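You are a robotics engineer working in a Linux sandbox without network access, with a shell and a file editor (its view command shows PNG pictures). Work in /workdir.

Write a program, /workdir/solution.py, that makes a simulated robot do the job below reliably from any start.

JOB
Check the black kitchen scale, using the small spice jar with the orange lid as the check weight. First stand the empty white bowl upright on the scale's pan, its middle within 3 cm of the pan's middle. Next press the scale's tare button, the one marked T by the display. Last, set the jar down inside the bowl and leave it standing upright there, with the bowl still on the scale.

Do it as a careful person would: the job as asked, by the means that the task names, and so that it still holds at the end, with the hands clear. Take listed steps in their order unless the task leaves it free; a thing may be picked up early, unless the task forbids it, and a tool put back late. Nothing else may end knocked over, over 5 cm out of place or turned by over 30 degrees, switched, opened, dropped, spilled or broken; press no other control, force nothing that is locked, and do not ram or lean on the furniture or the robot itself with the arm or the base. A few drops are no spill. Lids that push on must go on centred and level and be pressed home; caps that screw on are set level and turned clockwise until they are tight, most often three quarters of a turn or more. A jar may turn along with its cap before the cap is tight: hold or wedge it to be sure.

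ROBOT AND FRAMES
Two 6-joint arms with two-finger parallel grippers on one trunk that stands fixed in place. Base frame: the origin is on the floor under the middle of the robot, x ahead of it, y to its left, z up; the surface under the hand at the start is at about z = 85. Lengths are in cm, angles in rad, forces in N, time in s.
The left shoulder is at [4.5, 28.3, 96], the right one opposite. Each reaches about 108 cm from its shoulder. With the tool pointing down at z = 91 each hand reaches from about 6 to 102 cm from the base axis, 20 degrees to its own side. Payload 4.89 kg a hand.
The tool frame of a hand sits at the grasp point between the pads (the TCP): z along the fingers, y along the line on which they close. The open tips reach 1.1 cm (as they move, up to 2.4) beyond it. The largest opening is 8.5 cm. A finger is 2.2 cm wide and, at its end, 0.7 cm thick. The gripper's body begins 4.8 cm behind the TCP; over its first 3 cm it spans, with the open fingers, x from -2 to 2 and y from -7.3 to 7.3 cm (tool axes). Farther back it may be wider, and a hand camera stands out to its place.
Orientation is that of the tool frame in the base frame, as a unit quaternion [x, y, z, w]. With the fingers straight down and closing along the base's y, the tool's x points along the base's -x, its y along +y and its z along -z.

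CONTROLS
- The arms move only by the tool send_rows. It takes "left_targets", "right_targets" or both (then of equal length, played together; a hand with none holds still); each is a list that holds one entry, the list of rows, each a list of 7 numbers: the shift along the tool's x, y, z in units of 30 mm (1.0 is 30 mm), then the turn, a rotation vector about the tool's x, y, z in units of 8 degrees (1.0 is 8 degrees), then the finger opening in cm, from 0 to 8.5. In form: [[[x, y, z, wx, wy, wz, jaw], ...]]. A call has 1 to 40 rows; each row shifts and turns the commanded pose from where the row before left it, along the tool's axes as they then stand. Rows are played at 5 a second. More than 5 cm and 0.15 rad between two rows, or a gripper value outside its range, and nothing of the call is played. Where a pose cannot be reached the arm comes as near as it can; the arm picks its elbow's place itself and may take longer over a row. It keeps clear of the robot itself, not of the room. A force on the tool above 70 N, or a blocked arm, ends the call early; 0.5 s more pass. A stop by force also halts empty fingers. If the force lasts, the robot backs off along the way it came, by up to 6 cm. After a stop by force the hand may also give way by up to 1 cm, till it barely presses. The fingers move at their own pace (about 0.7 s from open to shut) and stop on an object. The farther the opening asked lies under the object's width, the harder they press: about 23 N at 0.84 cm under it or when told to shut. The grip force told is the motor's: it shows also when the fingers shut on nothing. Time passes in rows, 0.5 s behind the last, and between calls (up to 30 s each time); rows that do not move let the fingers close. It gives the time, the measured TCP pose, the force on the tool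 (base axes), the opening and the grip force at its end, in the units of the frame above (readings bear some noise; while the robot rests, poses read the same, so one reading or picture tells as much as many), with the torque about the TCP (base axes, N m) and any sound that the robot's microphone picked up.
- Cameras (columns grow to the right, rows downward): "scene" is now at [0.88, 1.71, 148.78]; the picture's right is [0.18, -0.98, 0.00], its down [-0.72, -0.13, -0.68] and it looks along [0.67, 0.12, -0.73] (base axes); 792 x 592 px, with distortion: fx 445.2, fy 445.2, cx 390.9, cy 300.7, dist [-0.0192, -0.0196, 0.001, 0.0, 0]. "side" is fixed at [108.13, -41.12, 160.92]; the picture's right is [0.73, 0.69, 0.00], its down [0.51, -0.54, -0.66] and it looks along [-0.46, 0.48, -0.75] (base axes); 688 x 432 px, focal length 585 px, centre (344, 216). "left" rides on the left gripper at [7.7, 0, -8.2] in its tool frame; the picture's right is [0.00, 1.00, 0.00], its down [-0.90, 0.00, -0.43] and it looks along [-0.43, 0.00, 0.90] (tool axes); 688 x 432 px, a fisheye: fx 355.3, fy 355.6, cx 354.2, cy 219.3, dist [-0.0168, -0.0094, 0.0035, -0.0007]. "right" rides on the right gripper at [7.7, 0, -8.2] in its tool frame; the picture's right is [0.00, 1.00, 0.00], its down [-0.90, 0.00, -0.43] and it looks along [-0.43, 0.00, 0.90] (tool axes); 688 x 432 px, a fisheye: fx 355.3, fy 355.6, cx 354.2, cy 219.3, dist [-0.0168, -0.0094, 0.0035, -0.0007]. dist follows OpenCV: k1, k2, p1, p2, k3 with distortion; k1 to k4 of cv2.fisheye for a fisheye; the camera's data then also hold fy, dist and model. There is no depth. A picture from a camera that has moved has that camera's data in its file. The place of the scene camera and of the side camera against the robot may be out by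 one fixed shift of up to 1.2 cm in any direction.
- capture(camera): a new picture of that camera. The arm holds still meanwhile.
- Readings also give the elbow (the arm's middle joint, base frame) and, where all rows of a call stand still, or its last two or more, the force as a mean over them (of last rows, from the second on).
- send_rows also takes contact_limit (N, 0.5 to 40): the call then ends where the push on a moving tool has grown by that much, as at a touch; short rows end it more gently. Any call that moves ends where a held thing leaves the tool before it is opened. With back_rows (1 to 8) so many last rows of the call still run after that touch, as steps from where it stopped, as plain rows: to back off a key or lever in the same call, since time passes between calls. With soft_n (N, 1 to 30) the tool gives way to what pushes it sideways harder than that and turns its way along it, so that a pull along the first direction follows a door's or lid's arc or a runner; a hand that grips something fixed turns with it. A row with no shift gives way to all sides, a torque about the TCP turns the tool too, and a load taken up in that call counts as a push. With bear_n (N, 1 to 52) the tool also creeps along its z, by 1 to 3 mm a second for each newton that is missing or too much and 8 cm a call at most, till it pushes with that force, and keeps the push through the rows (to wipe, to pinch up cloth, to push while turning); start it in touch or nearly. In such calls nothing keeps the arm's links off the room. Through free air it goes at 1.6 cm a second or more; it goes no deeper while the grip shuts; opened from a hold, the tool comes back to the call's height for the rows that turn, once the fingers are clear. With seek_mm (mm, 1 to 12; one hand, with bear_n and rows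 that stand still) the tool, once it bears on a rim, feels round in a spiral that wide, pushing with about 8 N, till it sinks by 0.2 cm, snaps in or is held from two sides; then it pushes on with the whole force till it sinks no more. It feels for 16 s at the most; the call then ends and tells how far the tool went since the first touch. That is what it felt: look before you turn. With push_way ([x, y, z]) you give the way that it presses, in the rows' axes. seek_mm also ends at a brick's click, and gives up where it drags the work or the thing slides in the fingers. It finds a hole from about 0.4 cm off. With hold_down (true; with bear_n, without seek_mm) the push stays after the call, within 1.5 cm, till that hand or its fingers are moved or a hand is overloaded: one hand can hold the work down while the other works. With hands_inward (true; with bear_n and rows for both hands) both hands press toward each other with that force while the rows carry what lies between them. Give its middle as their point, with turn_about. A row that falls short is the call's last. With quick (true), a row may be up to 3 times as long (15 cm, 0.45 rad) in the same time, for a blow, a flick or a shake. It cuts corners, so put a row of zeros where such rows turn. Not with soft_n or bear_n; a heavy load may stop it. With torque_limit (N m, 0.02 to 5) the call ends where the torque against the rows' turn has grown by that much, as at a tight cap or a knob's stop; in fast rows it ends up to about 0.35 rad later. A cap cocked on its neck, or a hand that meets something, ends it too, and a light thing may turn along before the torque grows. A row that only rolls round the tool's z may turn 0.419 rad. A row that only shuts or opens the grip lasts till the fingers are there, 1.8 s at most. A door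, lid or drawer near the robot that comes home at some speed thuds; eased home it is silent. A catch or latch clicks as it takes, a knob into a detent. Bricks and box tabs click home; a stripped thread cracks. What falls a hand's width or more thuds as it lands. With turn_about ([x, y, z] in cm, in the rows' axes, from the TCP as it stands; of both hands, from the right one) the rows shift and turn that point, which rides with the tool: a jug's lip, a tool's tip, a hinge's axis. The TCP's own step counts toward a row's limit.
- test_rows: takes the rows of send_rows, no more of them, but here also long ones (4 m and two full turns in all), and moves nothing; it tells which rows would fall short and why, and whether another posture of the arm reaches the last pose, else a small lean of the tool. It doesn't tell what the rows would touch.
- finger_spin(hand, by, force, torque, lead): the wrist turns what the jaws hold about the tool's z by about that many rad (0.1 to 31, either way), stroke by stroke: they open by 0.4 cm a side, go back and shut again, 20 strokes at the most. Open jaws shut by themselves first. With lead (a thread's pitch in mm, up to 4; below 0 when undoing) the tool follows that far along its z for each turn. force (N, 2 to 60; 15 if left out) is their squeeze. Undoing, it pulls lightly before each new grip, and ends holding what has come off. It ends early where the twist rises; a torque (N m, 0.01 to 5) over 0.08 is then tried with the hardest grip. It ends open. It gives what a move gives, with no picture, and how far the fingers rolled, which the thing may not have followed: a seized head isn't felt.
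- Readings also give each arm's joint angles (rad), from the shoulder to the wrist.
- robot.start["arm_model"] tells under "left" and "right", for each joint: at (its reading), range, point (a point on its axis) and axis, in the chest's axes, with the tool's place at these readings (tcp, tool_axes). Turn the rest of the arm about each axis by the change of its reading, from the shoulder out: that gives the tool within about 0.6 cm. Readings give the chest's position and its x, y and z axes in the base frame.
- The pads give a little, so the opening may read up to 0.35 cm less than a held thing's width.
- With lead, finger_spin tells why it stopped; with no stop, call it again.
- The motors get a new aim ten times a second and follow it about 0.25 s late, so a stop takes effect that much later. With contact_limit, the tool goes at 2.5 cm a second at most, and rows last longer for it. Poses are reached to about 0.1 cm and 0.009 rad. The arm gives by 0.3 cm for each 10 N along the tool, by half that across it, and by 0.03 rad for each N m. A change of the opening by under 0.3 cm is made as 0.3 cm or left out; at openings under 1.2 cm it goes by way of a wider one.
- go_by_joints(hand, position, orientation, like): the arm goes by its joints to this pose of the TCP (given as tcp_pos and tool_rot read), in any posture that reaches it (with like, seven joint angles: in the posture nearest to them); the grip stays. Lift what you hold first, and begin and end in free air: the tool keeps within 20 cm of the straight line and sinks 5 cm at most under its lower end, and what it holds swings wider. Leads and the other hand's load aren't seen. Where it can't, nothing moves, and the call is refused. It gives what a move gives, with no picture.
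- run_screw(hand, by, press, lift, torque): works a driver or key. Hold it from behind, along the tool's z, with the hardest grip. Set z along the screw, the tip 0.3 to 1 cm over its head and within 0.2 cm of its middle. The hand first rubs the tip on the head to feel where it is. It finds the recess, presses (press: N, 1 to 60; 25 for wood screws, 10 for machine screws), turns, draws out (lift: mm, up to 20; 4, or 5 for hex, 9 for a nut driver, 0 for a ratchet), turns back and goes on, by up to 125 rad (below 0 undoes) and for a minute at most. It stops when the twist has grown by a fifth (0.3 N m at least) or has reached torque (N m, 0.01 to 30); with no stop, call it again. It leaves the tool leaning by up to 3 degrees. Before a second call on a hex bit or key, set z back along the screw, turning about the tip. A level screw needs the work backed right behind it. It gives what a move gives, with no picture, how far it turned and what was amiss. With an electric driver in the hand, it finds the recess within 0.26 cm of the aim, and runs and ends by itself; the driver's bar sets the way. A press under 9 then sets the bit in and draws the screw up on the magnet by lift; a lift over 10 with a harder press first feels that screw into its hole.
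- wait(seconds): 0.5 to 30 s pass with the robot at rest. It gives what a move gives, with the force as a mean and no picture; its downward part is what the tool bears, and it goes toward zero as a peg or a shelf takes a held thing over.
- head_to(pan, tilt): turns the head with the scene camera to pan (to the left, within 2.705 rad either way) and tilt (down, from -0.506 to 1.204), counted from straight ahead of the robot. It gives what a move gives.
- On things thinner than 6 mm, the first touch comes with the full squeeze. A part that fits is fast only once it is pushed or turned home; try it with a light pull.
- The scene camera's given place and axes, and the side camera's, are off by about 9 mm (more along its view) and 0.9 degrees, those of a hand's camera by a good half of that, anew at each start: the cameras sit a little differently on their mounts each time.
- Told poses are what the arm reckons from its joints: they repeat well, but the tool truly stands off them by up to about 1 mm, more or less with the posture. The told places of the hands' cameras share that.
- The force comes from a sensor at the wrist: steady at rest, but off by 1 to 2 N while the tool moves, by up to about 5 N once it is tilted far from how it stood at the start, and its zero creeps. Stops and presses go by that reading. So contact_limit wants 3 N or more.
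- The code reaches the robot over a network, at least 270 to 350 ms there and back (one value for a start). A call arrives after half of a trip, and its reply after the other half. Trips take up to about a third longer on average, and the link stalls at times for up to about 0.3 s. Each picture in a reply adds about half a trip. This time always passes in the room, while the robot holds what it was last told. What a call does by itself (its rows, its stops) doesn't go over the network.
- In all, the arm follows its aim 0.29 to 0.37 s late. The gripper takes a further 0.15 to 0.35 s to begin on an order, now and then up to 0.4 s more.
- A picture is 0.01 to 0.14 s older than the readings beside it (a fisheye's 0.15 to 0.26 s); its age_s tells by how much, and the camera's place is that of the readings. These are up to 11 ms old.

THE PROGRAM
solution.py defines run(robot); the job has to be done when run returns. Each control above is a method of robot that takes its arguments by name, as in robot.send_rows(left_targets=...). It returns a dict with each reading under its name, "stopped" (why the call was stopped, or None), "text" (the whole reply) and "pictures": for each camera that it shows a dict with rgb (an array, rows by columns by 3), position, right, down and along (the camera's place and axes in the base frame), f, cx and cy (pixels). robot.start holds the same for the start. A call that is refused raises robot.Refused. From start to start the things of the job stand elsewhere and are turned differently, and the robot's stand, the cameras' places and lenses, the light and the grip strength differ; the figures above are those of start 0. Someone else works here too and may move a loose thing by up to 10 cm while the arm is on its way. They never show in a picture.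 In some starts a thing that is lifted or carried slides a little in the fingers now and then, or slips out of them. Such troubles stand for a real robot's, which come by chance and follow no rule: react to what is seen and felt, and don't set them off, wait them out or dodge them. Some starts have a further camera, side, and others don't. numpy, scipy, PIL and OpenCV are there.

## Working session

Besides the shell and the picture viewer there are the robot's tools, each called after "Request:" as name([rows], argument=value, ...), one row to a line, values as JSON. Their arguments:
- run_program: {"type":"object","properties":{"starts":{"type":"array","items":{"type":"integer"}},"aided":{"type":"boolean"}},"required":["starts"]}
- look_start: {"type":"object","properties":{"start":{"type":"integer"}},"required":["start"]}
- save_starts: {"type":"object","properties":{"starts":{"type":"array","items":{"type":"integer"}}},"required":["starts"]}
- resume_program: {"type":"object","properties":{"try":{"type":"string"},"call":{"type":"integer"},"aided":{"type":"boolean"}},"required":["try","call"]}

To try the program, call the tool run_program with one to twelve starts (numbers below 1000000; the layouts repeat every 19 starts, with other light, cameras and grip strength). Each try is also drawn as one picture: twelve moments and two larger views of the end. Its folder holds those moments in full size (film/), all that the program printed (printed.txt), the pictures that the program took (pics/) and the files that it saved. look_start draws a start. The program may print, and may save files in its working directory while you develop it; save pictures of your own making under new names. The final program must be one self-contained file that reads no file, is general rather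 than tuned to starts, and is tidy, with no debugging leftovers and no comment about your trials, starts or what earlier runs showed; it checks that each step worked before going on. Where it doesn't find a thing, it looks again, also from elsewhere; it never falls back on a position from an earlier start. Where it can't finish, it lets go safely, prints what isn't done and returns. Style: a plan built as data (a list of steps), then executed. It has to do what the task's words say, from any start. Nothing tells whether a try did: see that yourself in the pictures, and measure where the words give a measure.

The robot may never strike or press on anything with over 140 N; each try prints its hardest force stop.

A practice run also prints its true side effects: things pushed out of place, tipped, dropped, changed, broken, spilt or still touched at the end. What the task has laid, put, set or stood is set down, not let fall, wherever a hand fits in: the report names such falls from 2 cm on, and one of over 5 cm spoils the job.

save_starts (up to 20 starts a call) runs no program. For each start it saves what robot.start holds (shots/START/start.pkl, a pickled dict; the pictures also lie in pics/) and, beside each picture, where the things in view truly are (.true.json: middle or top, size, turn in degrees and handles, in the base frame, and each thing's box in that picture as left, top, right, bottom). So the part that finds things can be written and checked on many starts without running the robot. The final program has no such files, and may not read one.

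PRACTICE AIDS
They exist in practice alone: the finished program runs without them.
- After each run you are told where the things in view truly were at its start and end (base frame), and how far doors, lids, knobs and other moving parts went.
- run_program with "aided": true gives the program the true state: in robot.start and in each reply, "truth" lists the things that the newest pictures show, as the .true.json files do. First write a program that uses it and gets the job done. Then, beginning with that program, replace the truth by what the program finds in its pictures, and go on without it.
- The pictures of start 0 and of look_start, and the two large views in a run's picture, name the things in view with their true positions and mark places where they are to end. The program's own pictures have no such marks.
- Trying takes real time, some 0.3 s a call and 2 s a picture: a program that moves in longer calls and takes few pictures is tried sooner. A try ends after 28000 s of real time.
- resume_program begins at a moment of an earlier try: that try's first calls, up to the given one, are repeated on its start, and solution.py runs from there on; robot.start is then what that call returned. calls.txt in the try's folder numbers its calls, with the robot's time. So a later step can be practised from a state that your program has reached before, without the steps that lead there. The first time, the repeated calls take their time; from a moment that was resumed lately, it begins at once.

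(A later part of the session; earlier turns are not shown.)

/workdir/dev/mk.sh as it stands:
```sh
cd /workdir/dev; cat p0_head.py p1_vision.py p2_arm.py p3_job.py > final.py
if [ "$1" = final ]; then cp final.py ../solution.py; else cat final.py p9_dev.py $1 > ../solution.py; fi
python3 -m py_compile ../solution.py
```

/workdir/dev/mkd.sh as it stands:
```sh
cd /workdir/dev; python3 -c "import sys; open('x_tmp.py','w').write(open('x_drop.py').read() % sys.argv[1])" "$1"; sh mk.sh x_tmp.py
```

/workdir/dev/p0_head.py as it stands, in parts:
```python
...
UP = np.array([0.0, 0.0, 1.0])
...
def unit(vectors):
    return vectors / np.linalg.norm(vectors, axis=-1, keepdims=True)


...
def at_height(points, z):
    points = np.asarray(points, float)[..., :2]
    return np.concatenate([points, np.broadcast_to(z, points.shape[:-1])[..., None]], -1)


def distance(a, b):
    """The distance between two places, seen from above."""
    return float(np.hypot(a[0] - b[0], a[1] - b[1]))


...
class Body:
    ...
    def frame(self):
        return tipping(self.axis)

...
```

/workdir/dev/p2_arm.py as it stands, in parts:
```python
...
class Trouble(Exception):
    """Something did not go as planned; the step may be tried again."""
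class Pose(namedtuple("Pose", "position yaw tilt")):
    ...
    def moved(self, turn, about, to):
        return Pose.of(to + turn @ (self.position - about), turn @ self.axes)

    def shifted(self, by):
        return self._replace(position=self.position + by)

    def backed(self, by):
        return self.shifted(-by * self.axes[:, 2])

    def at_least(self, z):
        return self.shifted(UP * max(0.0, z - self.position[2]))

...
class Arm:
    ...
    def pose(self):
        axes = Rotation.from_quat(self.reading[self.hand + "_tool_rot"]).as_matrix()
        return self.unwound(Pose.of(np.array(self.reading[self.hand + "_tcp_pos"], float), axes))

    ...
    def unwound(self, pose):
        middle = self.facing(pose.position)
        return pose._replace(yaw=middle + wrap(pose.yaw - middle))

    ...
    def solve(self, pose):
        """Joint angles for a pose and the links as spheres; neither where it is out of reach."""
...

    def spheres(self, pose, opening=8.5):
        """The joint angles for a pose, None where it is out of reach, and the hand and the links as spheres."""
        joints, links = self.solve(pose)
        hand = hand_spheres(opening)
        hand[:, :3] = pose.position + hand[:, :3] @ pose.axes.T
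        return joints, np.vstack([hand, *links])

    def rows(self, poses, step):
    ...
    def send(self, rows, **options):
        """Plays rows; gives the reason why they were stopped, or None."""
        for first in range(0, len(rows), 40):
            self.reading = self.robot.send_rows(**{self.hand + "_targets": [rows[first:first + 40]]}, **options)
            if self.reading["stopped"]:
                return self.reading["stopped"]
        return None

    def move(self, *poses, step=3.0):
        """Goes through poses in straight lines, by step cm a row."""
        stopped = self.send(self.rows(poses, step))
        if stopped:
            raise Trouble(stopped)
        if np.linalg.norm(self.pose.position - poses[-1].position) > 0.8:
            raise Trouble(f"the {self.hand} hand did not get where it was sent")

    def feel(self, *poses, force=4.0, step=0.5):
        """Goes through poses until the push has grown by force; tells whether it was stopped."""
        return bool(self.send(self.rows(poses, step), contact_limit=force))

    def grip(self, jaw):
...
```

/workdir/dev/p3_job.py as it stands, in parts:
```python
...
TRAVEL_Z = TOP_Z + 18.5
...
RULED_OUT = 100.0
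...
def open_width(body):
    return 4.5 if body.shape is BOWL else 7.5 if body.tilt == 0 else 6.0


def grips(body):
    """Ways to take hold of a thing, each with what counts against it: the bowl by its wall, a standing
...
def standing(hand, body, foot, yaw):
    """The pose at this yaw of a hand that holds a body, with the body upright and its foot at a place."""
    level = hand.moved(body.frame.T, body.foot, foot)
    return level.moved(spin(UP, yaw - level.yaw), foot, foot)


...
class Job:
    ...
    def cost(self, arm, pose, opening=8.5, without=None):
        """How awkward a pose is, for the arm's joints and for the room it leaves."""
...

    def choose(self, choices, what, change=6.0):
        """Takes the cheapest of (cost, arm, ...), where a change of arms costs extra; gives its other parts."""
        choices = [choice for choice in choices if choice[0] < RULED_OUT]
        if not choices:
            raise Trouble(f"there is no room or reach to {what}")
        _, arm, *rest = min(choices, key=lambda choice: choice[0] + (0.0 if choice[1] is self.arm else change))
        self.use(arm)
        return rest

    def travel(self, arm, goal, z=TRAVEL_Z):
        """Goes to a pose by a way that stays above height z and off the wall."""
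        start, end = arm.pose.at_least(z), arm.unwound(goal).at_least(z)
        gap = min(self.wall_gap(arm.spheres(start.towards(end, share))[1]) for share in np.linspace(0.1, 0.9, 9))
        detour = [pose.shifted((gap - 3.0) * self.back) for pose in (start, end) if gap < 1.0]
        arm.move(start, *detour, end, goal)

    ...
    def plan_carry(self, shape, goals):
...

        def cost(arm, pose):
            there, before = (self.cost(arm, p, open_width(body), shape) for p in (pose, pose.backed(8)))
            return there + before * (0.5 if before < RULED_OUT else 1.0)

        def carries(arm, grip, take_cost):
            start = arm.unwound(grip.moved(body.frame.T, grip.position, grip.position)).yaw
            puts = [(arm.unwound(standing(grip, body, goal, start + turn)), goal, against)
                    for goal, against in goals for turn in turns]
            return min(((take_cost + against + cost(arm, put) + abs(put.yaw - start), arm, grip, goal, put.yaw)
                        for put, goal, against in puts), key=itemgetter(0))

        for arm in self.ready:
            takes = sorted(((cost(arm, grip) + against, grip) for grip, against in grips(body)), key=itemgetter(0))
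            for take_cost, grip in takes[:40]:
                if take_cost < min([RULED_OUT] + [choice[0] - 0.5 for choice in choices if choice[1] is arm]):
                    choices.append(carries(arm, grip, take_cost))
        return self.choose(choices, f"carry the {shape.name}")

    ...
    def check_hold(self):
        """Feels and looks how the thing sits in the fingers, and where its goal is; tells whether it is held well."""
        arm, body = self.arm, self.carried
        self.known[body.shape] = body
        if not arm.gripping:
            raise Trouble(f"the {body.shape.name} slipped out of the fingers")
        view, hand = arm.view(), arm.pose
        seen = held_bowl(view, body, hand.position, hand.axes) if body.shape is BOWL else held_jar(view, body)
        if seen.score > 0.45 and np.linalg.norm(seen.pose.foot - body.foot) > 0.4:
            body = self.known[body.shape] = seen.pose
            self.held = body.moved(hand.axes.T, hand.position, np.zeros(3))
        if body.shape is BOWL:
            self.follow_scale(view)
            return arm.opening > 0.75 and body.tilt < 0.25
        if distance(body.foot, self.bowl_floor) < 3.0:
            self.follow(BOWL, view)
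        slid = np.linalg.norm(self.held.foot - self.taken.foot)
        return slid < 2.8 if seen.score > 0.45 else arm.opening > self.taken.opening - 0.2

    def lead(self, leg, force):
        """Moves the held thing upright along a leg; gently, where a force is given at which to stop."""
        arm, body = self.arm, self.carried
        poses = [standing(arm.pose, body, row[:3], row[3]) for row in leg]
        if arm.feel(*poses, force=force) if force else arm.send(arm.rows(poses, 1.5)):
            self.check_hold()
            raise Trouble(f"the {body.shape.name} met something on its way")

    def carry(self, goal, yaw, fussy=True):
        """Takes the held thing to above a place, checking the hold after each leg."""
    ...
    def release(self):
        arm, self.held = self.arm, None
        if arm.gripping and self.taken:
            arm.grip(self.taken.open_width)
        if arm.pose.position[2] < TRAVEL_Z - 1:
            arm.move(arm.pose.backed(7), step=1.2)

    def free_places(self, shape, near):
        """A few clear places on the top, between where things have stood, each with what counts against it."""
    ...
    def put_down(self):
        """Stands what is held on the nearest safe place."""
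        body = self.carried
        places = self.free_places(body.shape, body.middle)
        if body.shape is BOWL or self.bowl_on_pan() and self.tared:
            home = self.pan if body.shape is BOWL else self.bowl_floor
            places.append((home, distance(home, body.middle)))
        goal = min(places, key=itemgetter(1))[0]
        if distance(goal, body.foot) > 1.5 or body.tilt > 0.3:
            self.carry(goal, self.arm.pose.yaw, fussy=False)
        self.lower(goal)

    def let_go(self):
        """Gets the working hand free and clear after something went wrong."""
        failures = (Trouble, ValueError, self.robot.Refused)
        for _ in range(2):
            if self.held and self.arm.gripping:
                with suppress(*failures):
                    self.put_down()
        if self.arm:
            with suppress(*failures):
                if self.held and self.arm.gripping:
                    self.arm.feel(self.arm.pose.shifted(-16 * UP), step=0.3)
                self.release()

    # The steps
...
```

Request:
resume_program(try="012_start41", call=96, aided=true)

```text
start 41: the program ran to its end; ended at 223 s after 3 calls; force stops 0; side effects: spice jar/cap is still touched; picture: runs/013_start41/film.png
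truly, at the start (base frame, cm): cereal bowl middle [69.9, -10.0, 88.4], turned -143.0 degrees; kitchen scale pan top [80.5, 12.6, 86.8], turned -45.0 degrees; kitchen scale tare button middle [77.0, 1.3, 86.9], slid to -0.0 (shut 0.0, open 0.2); spice jar middle [57.5, 24.8, 90.0], turned 148.0 degrees; cereal bowl top [69.9, -10.0, 85.8], turned -143.0 degrees; lid middle [57.5, 24.8, 94.4], turned 148.0 degrees; apple middle [72.1, 32.5, 88.3], turned -135.0 degrees; kitchen scale middle [79.2, 11.3, 85.9], turned -45.0 degrees
truly, at the end (base frame, cm): cereal bowl middle [80.3, 13.1, 90.2], turned -141.0 degrees; kitchen scale pan top [80.5, 12.6, 86.8], turned -45.0 degrees; kitchen scale tare button middle [77.0, 1.3, 86.9], slid to -0.0 (shut 0.0, open 0.2); spice jar middle [62.0, 16.1, 93.9], turned 129.0 degrees; cereal bowl top [80.3, 13.1, 87.6], turned -141.0 degrees; lid middle [60.2, 15.8, 98.0], turned 129.0 degrees; kitchen scale middle [79.2, 11.3, 85.9], turned -45.0 degrees; apple middle [72.1, 32.5, 88.3], turned -135.0 degrees
truly, parts that move: kitchen scale tare button slides from 0 (shut) to 2 (open) mm: -0 at the start, -0 to 1.3 on the way, -0 at the end
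ed': None, 'text': 'right hand would fall short: row 1, 2, 3 (row 1: joint 3 at its end (1 is at the shoulder); short by 2.7 cm and 0.0 rad; no clear posture reaches the last pose from here; it does with the tool turned by [0.297, -0.349, -0.244] rad about the base axes)', 'right hand would fall short': 'row 1, 2, 3 (row 1: joint 3 at its end (1 is at the shoulder); short by 2.7 cm and 0.0 rad; no clear posture reaches the last pose from here; it does with the tool turned by [0.297, -0.349, -0.244] rad about the base axes)', 'truth': [{'name': 'cereal bowl', 'centre': [80.3, 13.1, 90.2], 'size': [15.0, 14.8, 6.8], 'yaw': -141.0, 'tilt': 0, 'foot_top_z': [86.8, 93.6]}, {'name': 'kitchen scale pan', 'top': [80.5, 12.6, 86.8], 'size': [14.6, 14.0], 'yaw': -45.0}, {'name': 'kitchen scale tare button', 'centre': [77.0, 1.3, 86.9], 'handles': [[77.0, 1.3, 87.1]], 'moves': 'slides', 'axis': [0.0, 0.0, -1.0], 'now': -0.0, 'shut_open': [0.0, 0.2]}, {'name': 'spice jar', 'centre': [61.9, 16.2, 93.7], 'size': [4.3, 4.3, 10.0], 'yaw': 129.0, 'tilt': 24, 'foot_top_z': [87.9, 99.4]}, {'name': 'cereal bowl', 'top': [80.3, 13.1, 87.6], 'size': [5.4, 5.4], 'yaw': -141.0}, {'name': 'lid', 'centre': [60.1, 15.9, 97.7], 'size': [3.9, 3.9, 1.8], 'yaw': 129.0, 'tilt': 24, 'foot_top_z': [95.8, 99.7]}, {'name': 'kitchen scale', 'centre': [79.2, 11.3, 85.9], 'size': [17.0, 22.0, 1.8], 'yaw': -45.0, 'tilt': 0, 'foot_top_z': [85.0, 86.8]}, {'name': 'apple', 'centre': [72.1, 32.5, 88.3], 'size': [7.5, 7.5, 6.5], 'yaw': -135.0, 'tilt': 0, 'foot_top_z': [85.0, 91.5]}]}
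time_s: 222.8
left_tcp_pos: [41.71, 47.4, 117.18]
left_tool_rot: [-0.262, 0.965, 0.003, 0.0]
left_force: [0.2, 0.4, -0.3]
left_torque: [-0.07, 0.02, -0.01]
left_opening: 8.52
left_grasp_force: 0.1
left_joint angles: [-0.527, -0.367, 0.0, 1.791, 1.426, 1.576, 0.003]
left_elbow: [-6.78, 33.69, 135.7]
right_tcp_pos: [60.73, 15.61, 99.13]
right_tool_rot: [0.004, 0.956, 0.071, -0.285]
right_force: [0.8, 0.5, -1.4]
right_torque: [-0.1, 0.12, 0.13]
right_opening: 3.93
right_grasp_force: 33.9
right_joint angles: [0.52, 1.216, 0.0, 0.021, 0.784, 1.171, 0.433]
right_elbow: [40.31, -21.6, 110.72]
right hand out of reach, approached as far as the arm can: row 1 (row 1: joint 3 at its end (1 is at the shoulder); short by 2.7 cm and 0.0 rad)
right joints allow a turn about the tool's z of: [2.618, -3.491]
chest position: [0.02, 0.01, 96.01]
chest axes: [[1.0, 0.0, 0.0], [0.0, 1.0, 0.0], [0.0, 0.0, 1.0]]
head pan, tilt: [-0.08, 0.916]
```

```bash
cd /workdir; for s in 39 40 43; do echo == $s; grep -n "DROP" runs/012_start$s/trace.txt; sed -n '/DROP/,$p' runs/012_start$s/trace.txt | grep -v "spot_\|fit_" | cut -c1-170 | head -48; done
```

```text
== 39
104:DROP inside dist 2.4 z 96.3 tilt -0.01
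DROP inside dist 2.4 z 96.3 tilt -0.01
  #62 t147.6 l n3 cl [81.89, 16.37, 103.25] F [-0.3, -0.5, -1.4] op 5.32 0.0  
  #63 t149.8 l n3 cl [81.89, 16.37, 103.25] F [-0.5, -0.3, -1.4] op 3.24 0.0  
stand the jar in the bowl: the jar slipped out of the fingers
  #64 t152.7 l n9 cl [78.97, 14.63, 109.96] F [-1.0, 0.1, -0.1] op 8.52 0.0  
  #65 cap left c[84.4, 16.5, 90.2]/0 s[85.9, 16.7, 92.6]/0
  #66 t156.7 l n12 cl [80.17, 20.32, 110.0] F [-0.2, -0.8, 0.1] op 8.52 0.0  
  #67 cap left c[84.4, 16.5, 90.2]/0 s[85.9, 16.7, 92.6]/0
  #68 t160.8 l n12 cl [78.61, 15.19, 118.7] F [-0.7, -0.2, -0.9] op 8.52 0.1  
  #69 cap left c[84.4, 16.5, 90.2]/0 s[85.9, 16.7, 92.6]/0
  #70 t165.1 l n12 cl [83.17, 18.95, 110.44] F [-0.7, -0.3, -0.1] op 8.52 0.0  
  #71 cap left c[84.4, 16.5, 90.2]/0 s[85.9, 16.7, 92.6]/0
    plan carry the jar left [85.76 16.74 94.6   0.26  0.    0.    0.  ] [84.28 16.51 87.6 ] 0.26 costs [7.5, 999.0]
  #72 t169.4 l n11 cl [85.77, 16.74, 103.53] F [-0.1, 0.2, -0.3] op 7.52 0.1  
  #73 cap left c[84.4, 16.5, 90.2]/0 s[85.9, 16.7, 92.6]/0
  #74 t172.7 l n9 cl4.0 [85.75, 16.76, 99.17] F [-0.2, 0.1, 0.3] op 7.52 0.1  
  #75 cap left c[84.4, 16.5, 90.2]/0 s[85.9, 16.7, 92.6]/0
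  #76 t176.4 l n10 cl4.0 [85.76, 16.77, 94.53] F [0.1, -0.4, -0.3] op 7.52 0.1  
  #77 cap left c[84.4, 16.5, 90.2]/0 s[85.9, 16.7, 92.6]/0
  #78 t179.1 l n3 cl [85.77, 16.77, 94.56] F [0.5, -0.6, -0.4] op 4.24 20.6  
  #79 t181.5 l n7 cl8.0 [85.79, 16.77, 98.1] F [0.1, -0.6, -1.5] op 4.24 20.5  
  #80 cap left c[84.4, 16.5, 90.2]/0 s[85.9, 16.8, 96.1]/0
    held_jar mid [85.7 16.8 96.3] tilt 0 score 0.93 err 0.23
  #81 t183.7 l n3 cl [84.33, 16.52, 98.03] F [0.6, 0.3, -1.2] op 4.24 21.1  
  #82 cap left c[84.4, 16.5, 90.2]/0 s[84.4, 16.5, 96.0]/0
    held_jar mid [84.2 16.5 96.2] tilt 0 score 0.93 err 0.20
  #83 t185.4 l n1 cl5.0 [84.43, 16.47, 98.04] F [0.9, -0.2, -0.9] op 4.24 21.1  
  #84 t187.5 l n5 cl4.0 [84.44, 16.48, 95.5] F [-0.1, -0.5, -1.6] op 4.24 20.8  
  #85 t190.3 l n20 cl4.0 [84.45, 16.49, 94.55] F [0.2, 0.0, -0.6] op 4.24 21.2  stopped in row 10 (left hand): the force on the tool changed by as muc
  #86 t192.5 l n3 cl [84.45, 16.49, 94.55] F [0.3, 0.0, -0.5] op 7.48 0.0  
  #87 t194.6 l n6 cl [84.42, 16.47, 101.57] F [0.0, 0.2, -0.3] op 7.48 0.0  
  #88 t196.5 l n4 cl [78.95, 14.54, 109.95] F [-0.4, 0.2, -0.6] op 8.48 0.2  
  #89 cap left c[84.4, 16.5, 90.2]/0 s[84.5, 16.5, 92.6]/0
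  #90 t200.7 l n12 cl [80.16, 20.29, 109.94] F [0.2, -0.5, -0.4] op 8.48 0.1  
  #91 cap left c[84.4, 16.5, 90.2]/0 s[84.5, 16.5, 92.6]/0
  #92 t204.6 l n12 cl [81.24, 15.3, 110.09] F [-0.6, 0.2, 0.3] op 8.48 0.0  
  #93 cap left c[84.4, 16.5, 90.2]/0 s[84.5, 16.5, 92.6]/0
  #94 t208.7 l n12 cl [81.4, 18.51, 110.93] F [0.2, -0.1, -0.3] op 8.48 0.0  
  #95 cap left c[84.4, 16.5, 90.2]/0 s[84.5, 16.5, 92.6]/0
  #96 t213.7 l n17 cl [41.68, 47.42, 117.07] F [0.5, 0.0, 0.3] op 8.48 0.1  
Done.
== 40
99:DROP inside dist 1.1 z 97.0 tilt 0.08
DROP inside dist 1.1 z 97.0 tilt 0.08
  #58 t130.2 l n3 cl [52.09, 47.84, 104.0] F [0.0, -1.0, -0.6] op 5.21 0.2 ['heard: thud'] 
  #59 t132.2 l n3 cl [52.09, 47.84, 104.0] F [-0.3, -0.7, -0.4] op 3.19 0.0  
stand the jar in the bowl: the jar slipped out of the fingers
  #60 t133.8 l n3 cl [49.63, 43.92, 109.88] F [-0.6, -0.9, 0.0] op 8.51 0.2  
  #61 cap left c[53.1, 48.5, 90.2]/0 s[52.6, 48.1, 92.6]/0
  #62 t137.0 l n7 cl [47.64, 46.94, 110.15] F [0.8, -0.7, -0.3] op 8.51 0.1  
  #63 cap left c[53.1, 48.5, 90.2]/0 s[52.6, 48.1, 92.6]/0
  #64 t140.1 l n7 cl [50.21, 45.32, 119.45] F [-0.7, -1.0, -1.0] op 8.51 0.1  
  #65 cap left c[53.1, 48.5, 90.2]/0 s[52.6, 48.1, 92.6]/0
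  #66 t144.2 l n12 cl [52.54, 47.99, 110.83] F [0.3, -0.5, 0.3] op 8.51 0.1  
  #67 cap left c[53.1, 48.5, 90.2]/0 s[52.6, 48.1, 92.6]/0
    plan carry the jar left [52.74 47.99 94.6   0.79  0.21 -0.21  0.  ] [53.18 48.39 87.6 ] 0.79 costs [6.9, 999.0]
  #68 t148.5 l n12 cl [50.86, 46.13, 103.24] F [-0.6, -0.8, -0.3] op 7.53 0.0  
  #69 cap left c[53.1, 48.5, 90.2]/0 s[52.6, 48.1, 92.6]/0
  #70 t152.1 l n10 cl4.0 [51.82, 47.06, 98.86] F [-0.2, -0.8, -0.3] op 7.53 0.1  
  #71 cap left c[53.1, 48.5, 90.2]/0 s[52.6, 48.1, 92.6]/0
  #72 t155.6 l n9 cl4.0 [52.73, 47.97, 94.59] F [-0.5, -1.4, -0.2] op 7.53 0.0  
  #73 cap left c[53.1, 48.5, 90.2]/0 s[52.6, 48.1, 92.6]/0
  #74 t158.5 l n3 cl [52.74, 47.96, 94.62] F [-0.2, -1.0, -0.3] op 4.23 33.0  
  #75 t160.8 l n7 cl8.0 [52.73, 47.99, 98.08] F [-0.8, -0.8, -1.9] op 4.23 33.5  
  #76 cap left c[53.1, 48.5, 90.2]/0 s[52.7, 48.0, 96.1]/0
    held_jar mid [52.9 48.1 96.2] tilt 0 score 0.92 err 0.24
  #77 t162.9 l n2 cl [53.11, 48.26, 98.15] F [-0.6, -0.9, -1.3] op 4.23 32.8  
  #78 cap left c[53.1, 48.5, 90.2]/0 s[53.1, 48.3, 96.1]/0
    held_jar mid [53.3 48.4 96.3] tilt 0 score 0.90 err 0.21
  #79 t164.9 l n1 cl5.0 [53.02, 48.16, 98.11] F [-0.6, -1.2, -1.5] op 4.23 33.3  
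  #80 t166.9 l n5 cl4.0 [53.01, 48.24, 95.65] F [-0.3, -1.2, -1.3] op 4.23 33.2  
  #81 t169.8 l n21 cl4.0 [53.05, 48.26, 94.61] F [-0.5, -1.3, 0.4] op 4.23 33.0  stopped in row 10 (left hand): the force on the tool changed by as muc
  #82 t172.0 l n3 cl [53.05, 48.26, 94.61] F [-0.8, -0.9, -0.5] op 7.56 0.0  
  #83 t174.3 l n6 cl [51.56, 46.76, 101.33] F [0.0, -1.1, -1.1] op 7.56 0.1  
  #84 t176.3 l n4 cl [49.68, 43.88, 109.93] F [-0.7, -0.6, -0.7] op 8.51 0.0  
  #85 cap left c[53.1, 48.5, 90.2]/0 s[53.1, 48.3, 92.6]/0
  #86 t179.4 l n7 cl [47.63, 46.92, 110.13] F [0.3, -0.3, -0.4] op 8.51 0.0  
  #87 cap left c[53.1, 48.5, 90.2]/0 s[53.1, 48.3, 92.6]/0
  #88 t182.3 l n7 cl [51.09, 45.71, 110.07] F [-0.5, -1.0, -0.2] op 8.51 0.0  
  #89 cap left c[53.1, 48.5, 90.2]/0 s[53.1, 48.3, 92.6]/0
  #90 t186.3 l n12 cl [52.65, 47.81, 111.6] F [0.4, -0.4, -0.3] op 8.51 0.1  
  #91 cap left c[53.1, 48.5, 90.2]/0 s[53.1, 48.3, 92.6]/0
  #92 t189.2 l n6 cl [41.53, 36.58, 117.01] F [0.8, 0.2, -0.3] op 8.51 0.0  
Done.
== 43
109:DROP inside dist 1.9 z 96.8 tilt 0.06
DROP inside dist 1.9 z 96.8 tilt 0.06
  #65 t148.7 r n3 cl [75.86, 8.61, 103.82] F [-0.8, -0.9, 0.5] op 5.27 0.0 ['heard: thud'] 
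  #66 t150.7 r n3 cl [75.86, 8.61, 103.82] F [-0.7, -0.9, 0.1] op 3.16 0.1  
stand the jar in the bowl: the jar slipped out of the fingers
  #67 t152.8 r n5 cl [74.16, 5.05, 110.1] F [-0.6, -0.4, -0.3] op 8.49 0.0  
  #68 cap right c[77.5, 9.9, 90.2]/0 s[79.8, 12.0, 92.4]/45
  #69 t157.1 r n12 cl [71.97, 10.47, 109.86] F [-0.5, -0.7, 0.7] op 8.49 0.0  
  #70 cap right c[77.5, 9.9, 90.2]/0 s[79.8, 12.0, 92.4]/45
  #71 t161.3 r n13 cl [72.16, 3.46, 118.15] F [-1.6, -1.1, -0.2] op 8.49 0.1  
  #72 cap right c[77.5, 9.9, 90.2]/0 s[79.8, 12.0, 92.4]/45
  #73 t165.9 r n14 cl [76.85, 16.02, 105.51] F [-0.5, -1.2, 1.8] op 8.49 0.0  
  #74 cap right c[77.5, 9.9, 90.2]/0 s[79.8, 12.0, 92.4]/45
    plan carry the jar right [81.87 13.56 96.56  0.69  0.26 -0.32  0.  ] [77.46  9.65 87.6 ] 0.69 costs [16.2, 15.9]
  #75 t176.8 r n10 cl [79.09, 11.21, 104.83] F [-0.6, -0.9, 0.5] op 6.01 0.0  
  #76 cap right c[77.5, 9.9, 90.2]/0 s[79.8, 12.0, 92.4]/45
  #77 t180.3 r n10 cl4.0 [80.52, 12.54, 100.68] F [-1.2, -1.3, 0.6] op 6.01 0.0  
  #78 cap right c[77.5, 9.9, 90.2]/0 s[79.8, 12.0, 92.4]/45
  #79 t183.7 r n9 cl4.0 [81.86, 13.6, 96.51] F [-1.0, -1.0, 0.6] op 6.01 0.1  
  #80 t185.9 r n3 cl [81.86, 13.59, 96.52] F [-1.0, -1.0, 0.9] op 3.84 19.1  
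  #81 t190.5 r n18 cl10.0 [81.97, 13.64, 105.14] F [-0.9, -1.0, -1.0] op 3.84 19.5  
  #82 t195.1 r n18 cl8.0 [81.01, 12.86, 106.78] F [-3.1, -2.5, 0.9] op 3.84 18.9  
  #83 cap right c[77.5, 9.9, 90.2]/0 s[81.8, 13.6, 102.0]/1
    held_jar nothing
  #84 t198.0 r n7 cl [76.67, 8.88, 106.79] F [-3.0, -2.3, 1.2] op 3.84 19.2  
  #85 cap right c[77.5, 9.9, 90.2]/0 s[77.4, 9.6, 102.0]/0
    held_jar nothing
  #86 t199.7 r n1 cl5.0 [76.57, 8.86, 106.74] F [-3.0, -2.6, 1.0] op 3.84 19.0  
  #87 t204.2 r n17 cl4.0 [76.59, 8.96, 98.43] F [-3.2, -2.5, 1.0] op 3.84 19.3  
  #88 t207.1 r n21 cl4.0 [76.6, 8.99, 97.39] F [-2.9, -2.6, 3.0] op 3.84 19.2  stopped in row 11 (right hand): the force on the tool changed by as mu
  #89 t209.1 r n3 cl [76.6, 8.99, 97.4] F [-3.3, -2.5, 2.0] op 6.08 0.0  
  #90 t211.3 r n6 cl [71.53, 4.8, 99.95] F [-3.0, -2.6, 1.8] op 6.08 0.1  
  #91 t215.0 r n13 cl [74.21, 5.05, 109.97] F [-0.6, -1.0, 0.0] op 8.53 0.1  
  #92 cap right c[77.5, 9.9, 90.2]/0 s[77.4, 9.8, 92.6]/0
  #93 t219.1 r n12 cl [71.9, 10.48, 109.92] F [-0.5, -0.9, 0.8] op 8.53 0.0  
  #94 cap right c[77.5, 9.9, 90.2]/0 s[77.4, 9.8, 92.6]/0
  #95 t223.2 r n12 cl [75.45, 7.05, 110.05] F [-0.5, -0.5, -0.2] op 8.53 0.1  
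  #96 cap right c[77.5, 9.9, 90.2]/0 s[77.4, 9.8, 92.6]/0
  #97 t227.4 r n12 cl [73.98, 10.11, 110.15] F [-0.4, -0.8, 1.0] op 8.53 0.0  
  #98 cap right c[77.5, 9.9, 90.2]/0 s[77.4, 9.8, 92.6]/0
  #99 t233.6 r n23 cl [41.54, -47.33, 117.19] F [0.0, 0.1, -0.3] op 8.53 0.0  
Done.
```

```bash
cd /workdir/dev; mkdir -p v3; cp p*.py v3/; python3 - <<'E'
import re
def sub(fn, a, b):
    s=open(fn).read(); assert s.count(a)==1,(fn,a,s.count(a)); open(fn,'w').write(s.replace(a,b))
sub('p2_arm.py','''    def spheres(self, pose, opening=8.5):''','''    def reaches(self, pose):
        return self.solve(pose)[0] is not None

    def spheres(self, pose, opening=8.5):''')
sub('p2_arm.py','''            if self.reading["stopped"]:
                return self.reading["stopped"]
        return None

    def move(self, *poses, step=3.0):
        """Goes through poses in straight lines, by step cm a row."""
        stopped = self.send(self.rows(poses, step))
        if stopped:
            raise Trouble(stopped)
        if np.linalg.norm(self.pose.position - poses[-1].position) > 0.8:
            raise Trouble(f"the {self.hand} hand did not get where it was sent")

    def feel(self, *poses, force=4.0, step=0.5):
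        """Goes through poses until the push has grown by force; tells whether it was stopped."""
        return bool(self.send(self.rows(poses, step), contact_limit=force))
''','''            if self.reading["stopped"] or "out of reach" in self.reading["text"]:
                break
        return self.reading["stopped"]

    def go(self, poses, step, **options):
        """Goes through poses in straight lines, by step cm a row; gives the reason why it was stopped, or None."""
        stopped = self.send(self.rows(poses, step), **options)
        if not stopped and np.linalg.norm(self.pose.position - poses[-1].position) > 0.8:
            raise Trouble(f"the {self.hand} hand did not get where it was sent")
        return stopped

    def move(self, *poses, step=3.0):
        stopped = self.go(poses, step)
        if stopped:
            raise Trouble(stopped)

    def feel(self, *poses, force=4.0, step=0.5):
        """Goes through poses until the push has grown by force; tells whether it was stopped."""
        return bool(self.go(poses, step, contact_limit=force))
''')
sub('p3_job.py','''    def choose(self, choices''','''    def handling_cost(self, arm, pose, body):
        """How awkward it is to take or leave a thing with the hand at a pose, coming from above."""
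        if not arm.reaches(pose.backed(9).at_least(TRAVEL_Z)):
            return np.inf
        there, before = (self.cost(arm, p, open_width(body), body.shape) for p in (pose, pose.backed(8)))
        return there + before * (0.5 if before < RULED_OUT else 1.0)

    def choose(self, choices''')
sub('p3_job.py','''        start, end = arm.pose.at_least(z), arm.unwound(goal).at_least(z)
''','''        risen, end = arm.pose.at_least(z), arm.unwound(goal).at_least(z)
        drawn_in = (risen.shifted(by * unit(at_height(arm.base - risen.position, 0.0))) for by in (0, 2, 5, 10))
        start = next(filter(arm.reaches, drawn_in), risen)
''')
sub('p3_job.py','''        def cost(arm, pose):
            there, before = (self.cost(arm, p, open_width(body), shape) for p in (pose, pose.backed(8)))
            return there + before * (0.5 if before < RULED_OUT else 1.0)

        def carries(arm, grip, take_cost):
            start = arm.unwound(grip.moved(body.frame.T, grip.position, grip.position)).yaw
            puts = [(arm.unwound(standing(grip, body, goal, start + turn)), goal, against)
                    for goal, against in goals for turn in turns]
            return min(((take_cost + against + cost(arm, put) + abs(put.yaw - start), arm, grip, goal, put.yaw)
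                        for put, goal, against in puts), key=itemgetter(0))

        for arm in self.ready:
            takes = sorted(((cost(arm, grip) + against, grip) for grip, against in grips(body)), key=itemgetter(0))
            for take_cost, grip in takes[:40]:
                if take_cost < min([RULED_OUT] + [choice[0] - 0.5 for choice in choices if choice[1] is arm]):
                    choices.append(carries(arm, grip, take_cost))
''','''        def carries(arm, grip, take_cost):
            lifted = arm.unwound(grip.moved(body.frame.T, grip.position, grip.position)).at_least(TRAVEL_Z)
            for (goal, against), turn in product(goals, turns if arm.reaches(lifted) else ()):
                put = arm.unwound(standing(grip, body, goal, lifted.yaw + turn))
                put_cost = against + self.handling_cost(arm, put, body) + abs(put.yaw - lifted.yaw)
                yield take_cost + put_cost, arm, grip, goal, put.yaw

        for arm in self.ready:
            takes = [(self.handling_cost(arm, grip, body) + against, grip) for grip, against in grips(body)]
            for take_cost, grip in sorted(takes, key=itemgetter(0))[:40]:
                if take_cost < min([RULED_OUT] + [choice[0] - 0.5 for choice in choices if choice[1] is arm]):
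                    choices += carries(arm, grip, take_cost)
''')
sub('p3_job.py','''arm.send(arm.rows(poses, 1.5)):''','''arm.go(poses, 1.5):''')
sub('p3_job.py','''        body = self.carried
        places = self.free_places(body.shape, body.middle)
''','''        arm, body = self.arm, self.carried
        places = self.free_places(body.shape, body.middle)
''')
sub('p3_job.py','''        goal = min(places, key=itemgetter(1))[0]
        if distance(goal, body.foot) > 1.5 or body.tilt > 0.3:
            self.carry(goal, self.arm.pose.yaw, fussy=False)
''','''        costs = [against + min(self.handling_cost(arm, standing(arm.pose, body, place, arm.pose.yaw), body) / 3, 30.0)
                 for place, against in places]
        goal = places[np.argmin(costs)][0]
        if distance(goal, body.foot) > 1.5 or body.tilt > 0.3:
            self.carry(goal, arm.pose.yaw, fussy=False)
''')
sub('p3_job.py','''        if self.arm:
            with suppress(*failures):
                if self.held and self.arm.gripping:
                    self.arm.feel(self.arm.pose.shifted(-16 * UP), step=0.3)
                self.release()
''','''        if self.held and self.arm.gripping:
            with suppress(*failures):
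                self.arm.feel(self.arm.pose.shifted(-16 * UP), step=0.3)
        if self.arm:
            with suppress(*failures):
                self.release()
''')
E
sh mk.sh; cat t13.py; time python3 t13.py 2>&1 | cut -c1-200
```

```text
import pickle, json, time, sys, numpy as np
from final import *
from t11 import job
np.set_printoptions(precision=2,suppress=True,linewidth=200)
def setup(n):
    J=job(n); T={}
    import glob
    for f in glob.glob('../shots/%d/**/*.true.json'%n,recursive=True):
        d=json.load(open(f))
        for o in (d if isinstance(d,list) else d.get('things',[])):
            if 'centre' in o: T[o['name']]=o
    s=T['kitchen scale']; J.scale=np.array([*s['centre'][:2],np.radians(s['yaw'] if 'yaw' in s else s['turn'])])
    J.known={BOWL:Body(BOWL,at_height(T['cereal bowl']['centre'],TOP_Z)),JAR:Body(JAR,at_height(T['spice jar']['centre'],TOP_Z)),FRUIT:Body(FRUIT,at_height(on_scale(J.scale,(-20,10)),TOP_Z))}
    over=J.pan+12*UP
    J.ready=[a for a in J.arms if any(J.cost(a,Pose.aimed(over,a.facing(over),p))<np.inf for p in (0,.3))]
    J.use=lambda a: setattr(J,'arm',a)
    ch=J.choose
    def c(choices,what,**k):
        J.costs=[round(float(min([c[0] for c in choices if c[1] is a]+[999])),1) for a in J.arms]; return ch(choices,what,**k)
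    J.choose=c
    return J
if __name__=='__main__':
  for n in range(19):
    J=setup(n); t=time.time(); out=[]
    J.plan_carry(BOWL,[(J.pan,0)]); out.append(J.costs); t1=time.time()
    J.known[BOWL]=Body(BOWL,J.pan); J.plan_press(); out.append(J.costs)
    J.plan_carry(JAR,[(J.bowl_floor,0)]); out.append(J.costs)
    print(n,[a.hand for a in J.ready],out,'%.1f %.1f s'%(t1-t,time.time()-t1))
0 ['left', 'right'] [[0.5, 0.3], [4.7, 4.3], [3.0, 5.5]] 0.4 2.8 s
1 ['left'] [[0.2, 999.0], [4.7, 999.0], [1.7, 999.0]] 0.4 1.3 s
2 ['left'] [[0.0, 999.0], [4.9, 999.0], [5.7, 999.0]] 0.3 1.6 s
3 ['left', 'right'] [[0.0, 0.0], [4.7, 4.3], [2.6, 5.5]] 0.6 3.0 s
4 ['left'] [[0.1, 999.0], [4.7, 999.0], [1.9, 999.0]] 0.3 1.1 s
5 ['left', 'right'] [[0.7, 0.1], [4.8, 4.3], [3.8, 5.5]] 0.5 3.1 s
6 ['left', 'right'] [[0.4, 0.4], [4.9, 4.4], [5.9, 1.0]] 0.5 2.9 s
7 ['left', 'right'] [[0.6, 0.0], [4.8, 4.3], [5.6, 1.0]] 0.6 2.7 s
8 ['left', 'right'] [[0.5, 0.0], [4.8, 4.3], [4.7, 3.9]] 0.5 2.6 s
9 ['left', 'right'] [[0.6, 0.1], [4.8, 4.3], [4.8, 3.5]] 0.5 2.7 s
10 ['left', 'right'] [[0.8, 0.0], [4.9, 4.3], [5.6, 1.2]] 0.5 1.7 s
11 ['left', 'right'] [[0.8, 0.0], [4.9, 4.4], [5.9, 1.3]] 0.5 1.9 s
12 ['left'] [[0.0, 999.0], [4.7, 999.0], [1.1, 999.0]] 0.3 1.0 s
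13 ['left', 'right'] [[0.7, 0.3], [4.8, 4.3], [4.2, 5.5]] 0.5 3.2 s
14 ['left'] [[0.0, 999.0], [4.8, 999.0], [2.2, 999.0]] 0.3 1.3 s
15 ['left', 'right'] [[0.5, 0.0], [4.9, 4.4], [5.6, 1.0]] 0.5 2.8 s
16 ['left'] [[0.0, 999.0], [4.8, 999.0], [3.0, 999.0]] 0.3 1.1 s
17 ['left', 'right'] [[0.0, 0.4], [4.7, 5.1], [2.0, 9.5]] 0.6 3.3 s
18 ['left', 'right'] [[0.4, 0.0], [4.8, 4.3], [3.4, 5.5]] 0.6 3.1 s
real	0m53.201s
user	0m51.695s
sys	0m0.310s
```

```bash
cd /workdir/dev; diff v3/p3_job.py p3_job.py | head -100; diff v3/p2_arm.py p2_arm.py | head -50; sh mkd.sh "[('beside','jar',(11,12),(95,97),(0.0,0.1)),('rim','jar',(4,9),(97,97.1),(0,0)),('inside','jar',(0,3),(96,97),(0.0,0.1))]"; tail -5 ../solution.py
```

```text
109a110,116
>     def handling_cost(self, arm, pose, body):
>         """How awkward it is to take or leave a thing with the hand at a pose, coming from above."""
>         if not arm.reaches(pose.backed(9).at_least(TRAVEL_Z)):
>             return np.inf
>         there, before = (self.cost(arm, p, open_width(body), body.shape) for p in (pose, pose.backed(8)))
>         return there + before * (0.5 if before < RULED_OUT else 1.0)
> 
121c128,130
<         start, end = arm.pose.at_least(z), arm.unwound(goal).at_least(z)
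---
>         risen, end = arm.pose.at_least(z), arm.unwound(goal).at_least(z)
>         drawn_in = (risen.shifted(by * unit(at_height(arm.base - risen.position, 0.0))) for by in (0, 2, 5, 10))
>         start = next(filter(arm.reaches, drawn_in), risen)
303,306d311
<         def cost(arm, pose):
<             there, before = (self.cost(arm, p, open_width(body), shape) for p in (pose, pose.backed(8)))
<             return there + before * (0.5 if before < RULED_OUT else 1.0)
< 
308,312c313,317
<             start = arm.unwound(grip.moved(body.frame.T, grip.position, grip.position)).yaw
<             puts = [(arm.unwound(standing(grip, body, goal, start + turn)), goal, against)
<                     for goal, against in goals for turn in turns]
<             return min(((take_cost + against + cost(arm, put) + abs(put.yaw - start), arm, grip, goal, put.yaw)
<                         for put, goal, against in puts), key=itemgetter(0))
---
>             lifted = arm.unwound(grip.moved(body.frame.T, grip.position, grip.position)).at_least(TRAVEL_Z)
>             for (goal, against), turn in product(goals, turns if arm.reaches(lifted) else ()):
>                 put = arm.unwound(standing(grip, body, goal, lifted.yaw + turn))
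>                 put_cost = against + self.handling_cost(arm, put, body) + abs(put.yaw - lifted.yaw)
>                 yield take_cost + put_cost, arm, grip, goal, put.yaw
315,316c320,321
<             takes = sorted(((cost(arm, grip) + against, grip) for grip, against in grips(body)), key=itemgetter(0))
<             for take_cost, grip in takes[:40]:
---
>             takes = [(self.handling_cost(arm, grip, body) + against, grip) for grip, against in grips(body)]
>             for take_cost, grip in sorted(takes, key=itemgetter(0))[:40]:
318c323
<                     choices.append(carries(arm, grip, take_cost))
---
>                     choices += carries(arm, grip, take_cost)
408c413
<         if arm.feel(*poses, force=force) if force else arm.send(arm.rows(poses, 1.5)):
---
>         if arm.feel(*poses, force=force) if force else arm.go(poses, 1.5):
460c465
<         body = self.carried
---
>         arm, body = self.arm, self.carried
465c470,472
<         goal = min(places, key=itemgetter(1))[0]
---
>         costs = [against + min(self.handling_cost(arm, standing(arm.pose, body, place, arm.pose.yaw), body) / 3, 30.0)
>                  for place, against in places]
>         goal = places[np.argmin(costs)][0]
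467c474
<             self.carry(goal, self.arm.pose.yaw, fussy=False)
---
>             self.carry(goal, arm.pose.yaw, fussy=False)
476a484,486
>         if self.held and self.arm.gripping:
>             with suppress(*failures):
>                 self.arm.feel(self.arm.pose.shifted(-16 * UP), step=0.3)
479,480d488
<                 if self.held and self.arm.gripping:
<                     self.arm.feel(self.arm.pose.shifted(-16 * UP), step=0.3)
126a127,129
>     def reaches(self, pose):
>         return self.solve(pose)[0] is not None
> 
150,152c153,162
<             if self.reading["stopped"]:
<                 return self.reading["stopped"]
<         return None
---
>             if self.reading["stopped"] or "out of reach" in self.reading["text"]:
>                 break
>         return self.reading["stopped"]
> 
>     def go(self, poses, step, **options):
>         """Goes through poses in straight lines, by step cm a row; gives the reason why it was stopped, or None."""
>         stopped = self.send(self.rows(poses, step), **options)
>         if not stopped and np.linalg.norm(self.pose.position - poses[-1].position) > 0.8:
>             raise Trouble(f"the {self.hand} hand did not get where it was sent")
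>         return stopped
155,156c165
<         """Goes through poses in straight lines, by step cm a row."""
<         stopped = self.send(self.rows(poses, step))
---
>         stopped = self.go(poses, step)
159,160d167
<         if np.linalg.norm(self.pose.position - poses[-1].position) > 0.8:
<             raise Trouble(f"the {self.hand} hand did not get where it was sent")
164c171
<         return bool(self.send(self.rows(poses, step), contact_limit=force))
---
>         return bool(self.go(poses, step, contact_limit=force))
        print('DROP', name, 'dist %.1f z %.1f tilt %.2f' % (dist, z, a))
        arm.grip(arm.opening + (1.0 if shape == 'jar' else 2.0)); arm.grip(SHUT[body.shape])
        if not self.check_hold(): raise Trouble('slid')
    return _carry(self, goal, yaw, fussy)
Job.carry = _drop
```

Request:
run_program(starts=[41], aided=true)

```text
start 41: the program ran to its end; ended at 230 s after 99 calls; force stops 0; side effects: none; picture: runs/014_start41/film.png
truly, at the start (base frame, cm): cereal bowl middle [69.9, -10.0, 88.4], turned -143.0 degrees; kitchen scale pan top [80.5, 12.6, 86.8], turned -45.0 degrees; kitchen scale tare button middle [77.0, 1.3, 86.9], slid to -0.0 (shut 0.0, open 0.2); spice jar middle [57.5, 24.8, 90.0], turned 148.0 degrees; cereal bowl top [69.9, -10.0, 85.8], turned -143.0 degrees; lid middle [57.5, 24.8, 94.4], turned 148.0 degrees; apple middle [72.1, 32.5, 88.3], turned -135.0 degrees; kitchen scale middle [79.2, 11.3, 85.9], turned -45.0 degrees
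truly, at the end (base frame, cm): cereal bowl middle [80.3, 13.2, 90.2], turned -141.0 degrees; kitchen scale pan top [80.5, 12.6, 86.8], turned -45.0 degrees; kitchen scale tare button middle [77.0, 1.3, 86.9], slid to -0.0 (shut 0.0, open 0.2); spice jar middle [80.1, 13.2, 92.6], turned 146.0 degrees; cereal bowl top [80.3, 13.2, 87.6], turned -141.0 degrees; apple middle [72.1, 32.5, 88.3], turned -135.0 degrees
truly, parts that move: kitchen scale tare button slides from 0 (shut) to 2 (open) mm: -0 at the start, -0 to 1.2 on the way, -0 at the end
stand the jar in the bowl: the jar slipped out of the fingers
Done.
```

```bash
cd /workdir/dev; sh mkd.sh "[('halfon','bowl',(8,13),(89.3,89.6),(0.0,0.1)),('offpan','bowl',(3,7),(89.3,89.6),(0,0.15)),('rim','jar',(5,9),(97,97.1),(0,0)),('beside','jar',(11,13),(91,97),(0.0,0.15))]"
```

```text
(no output)
```

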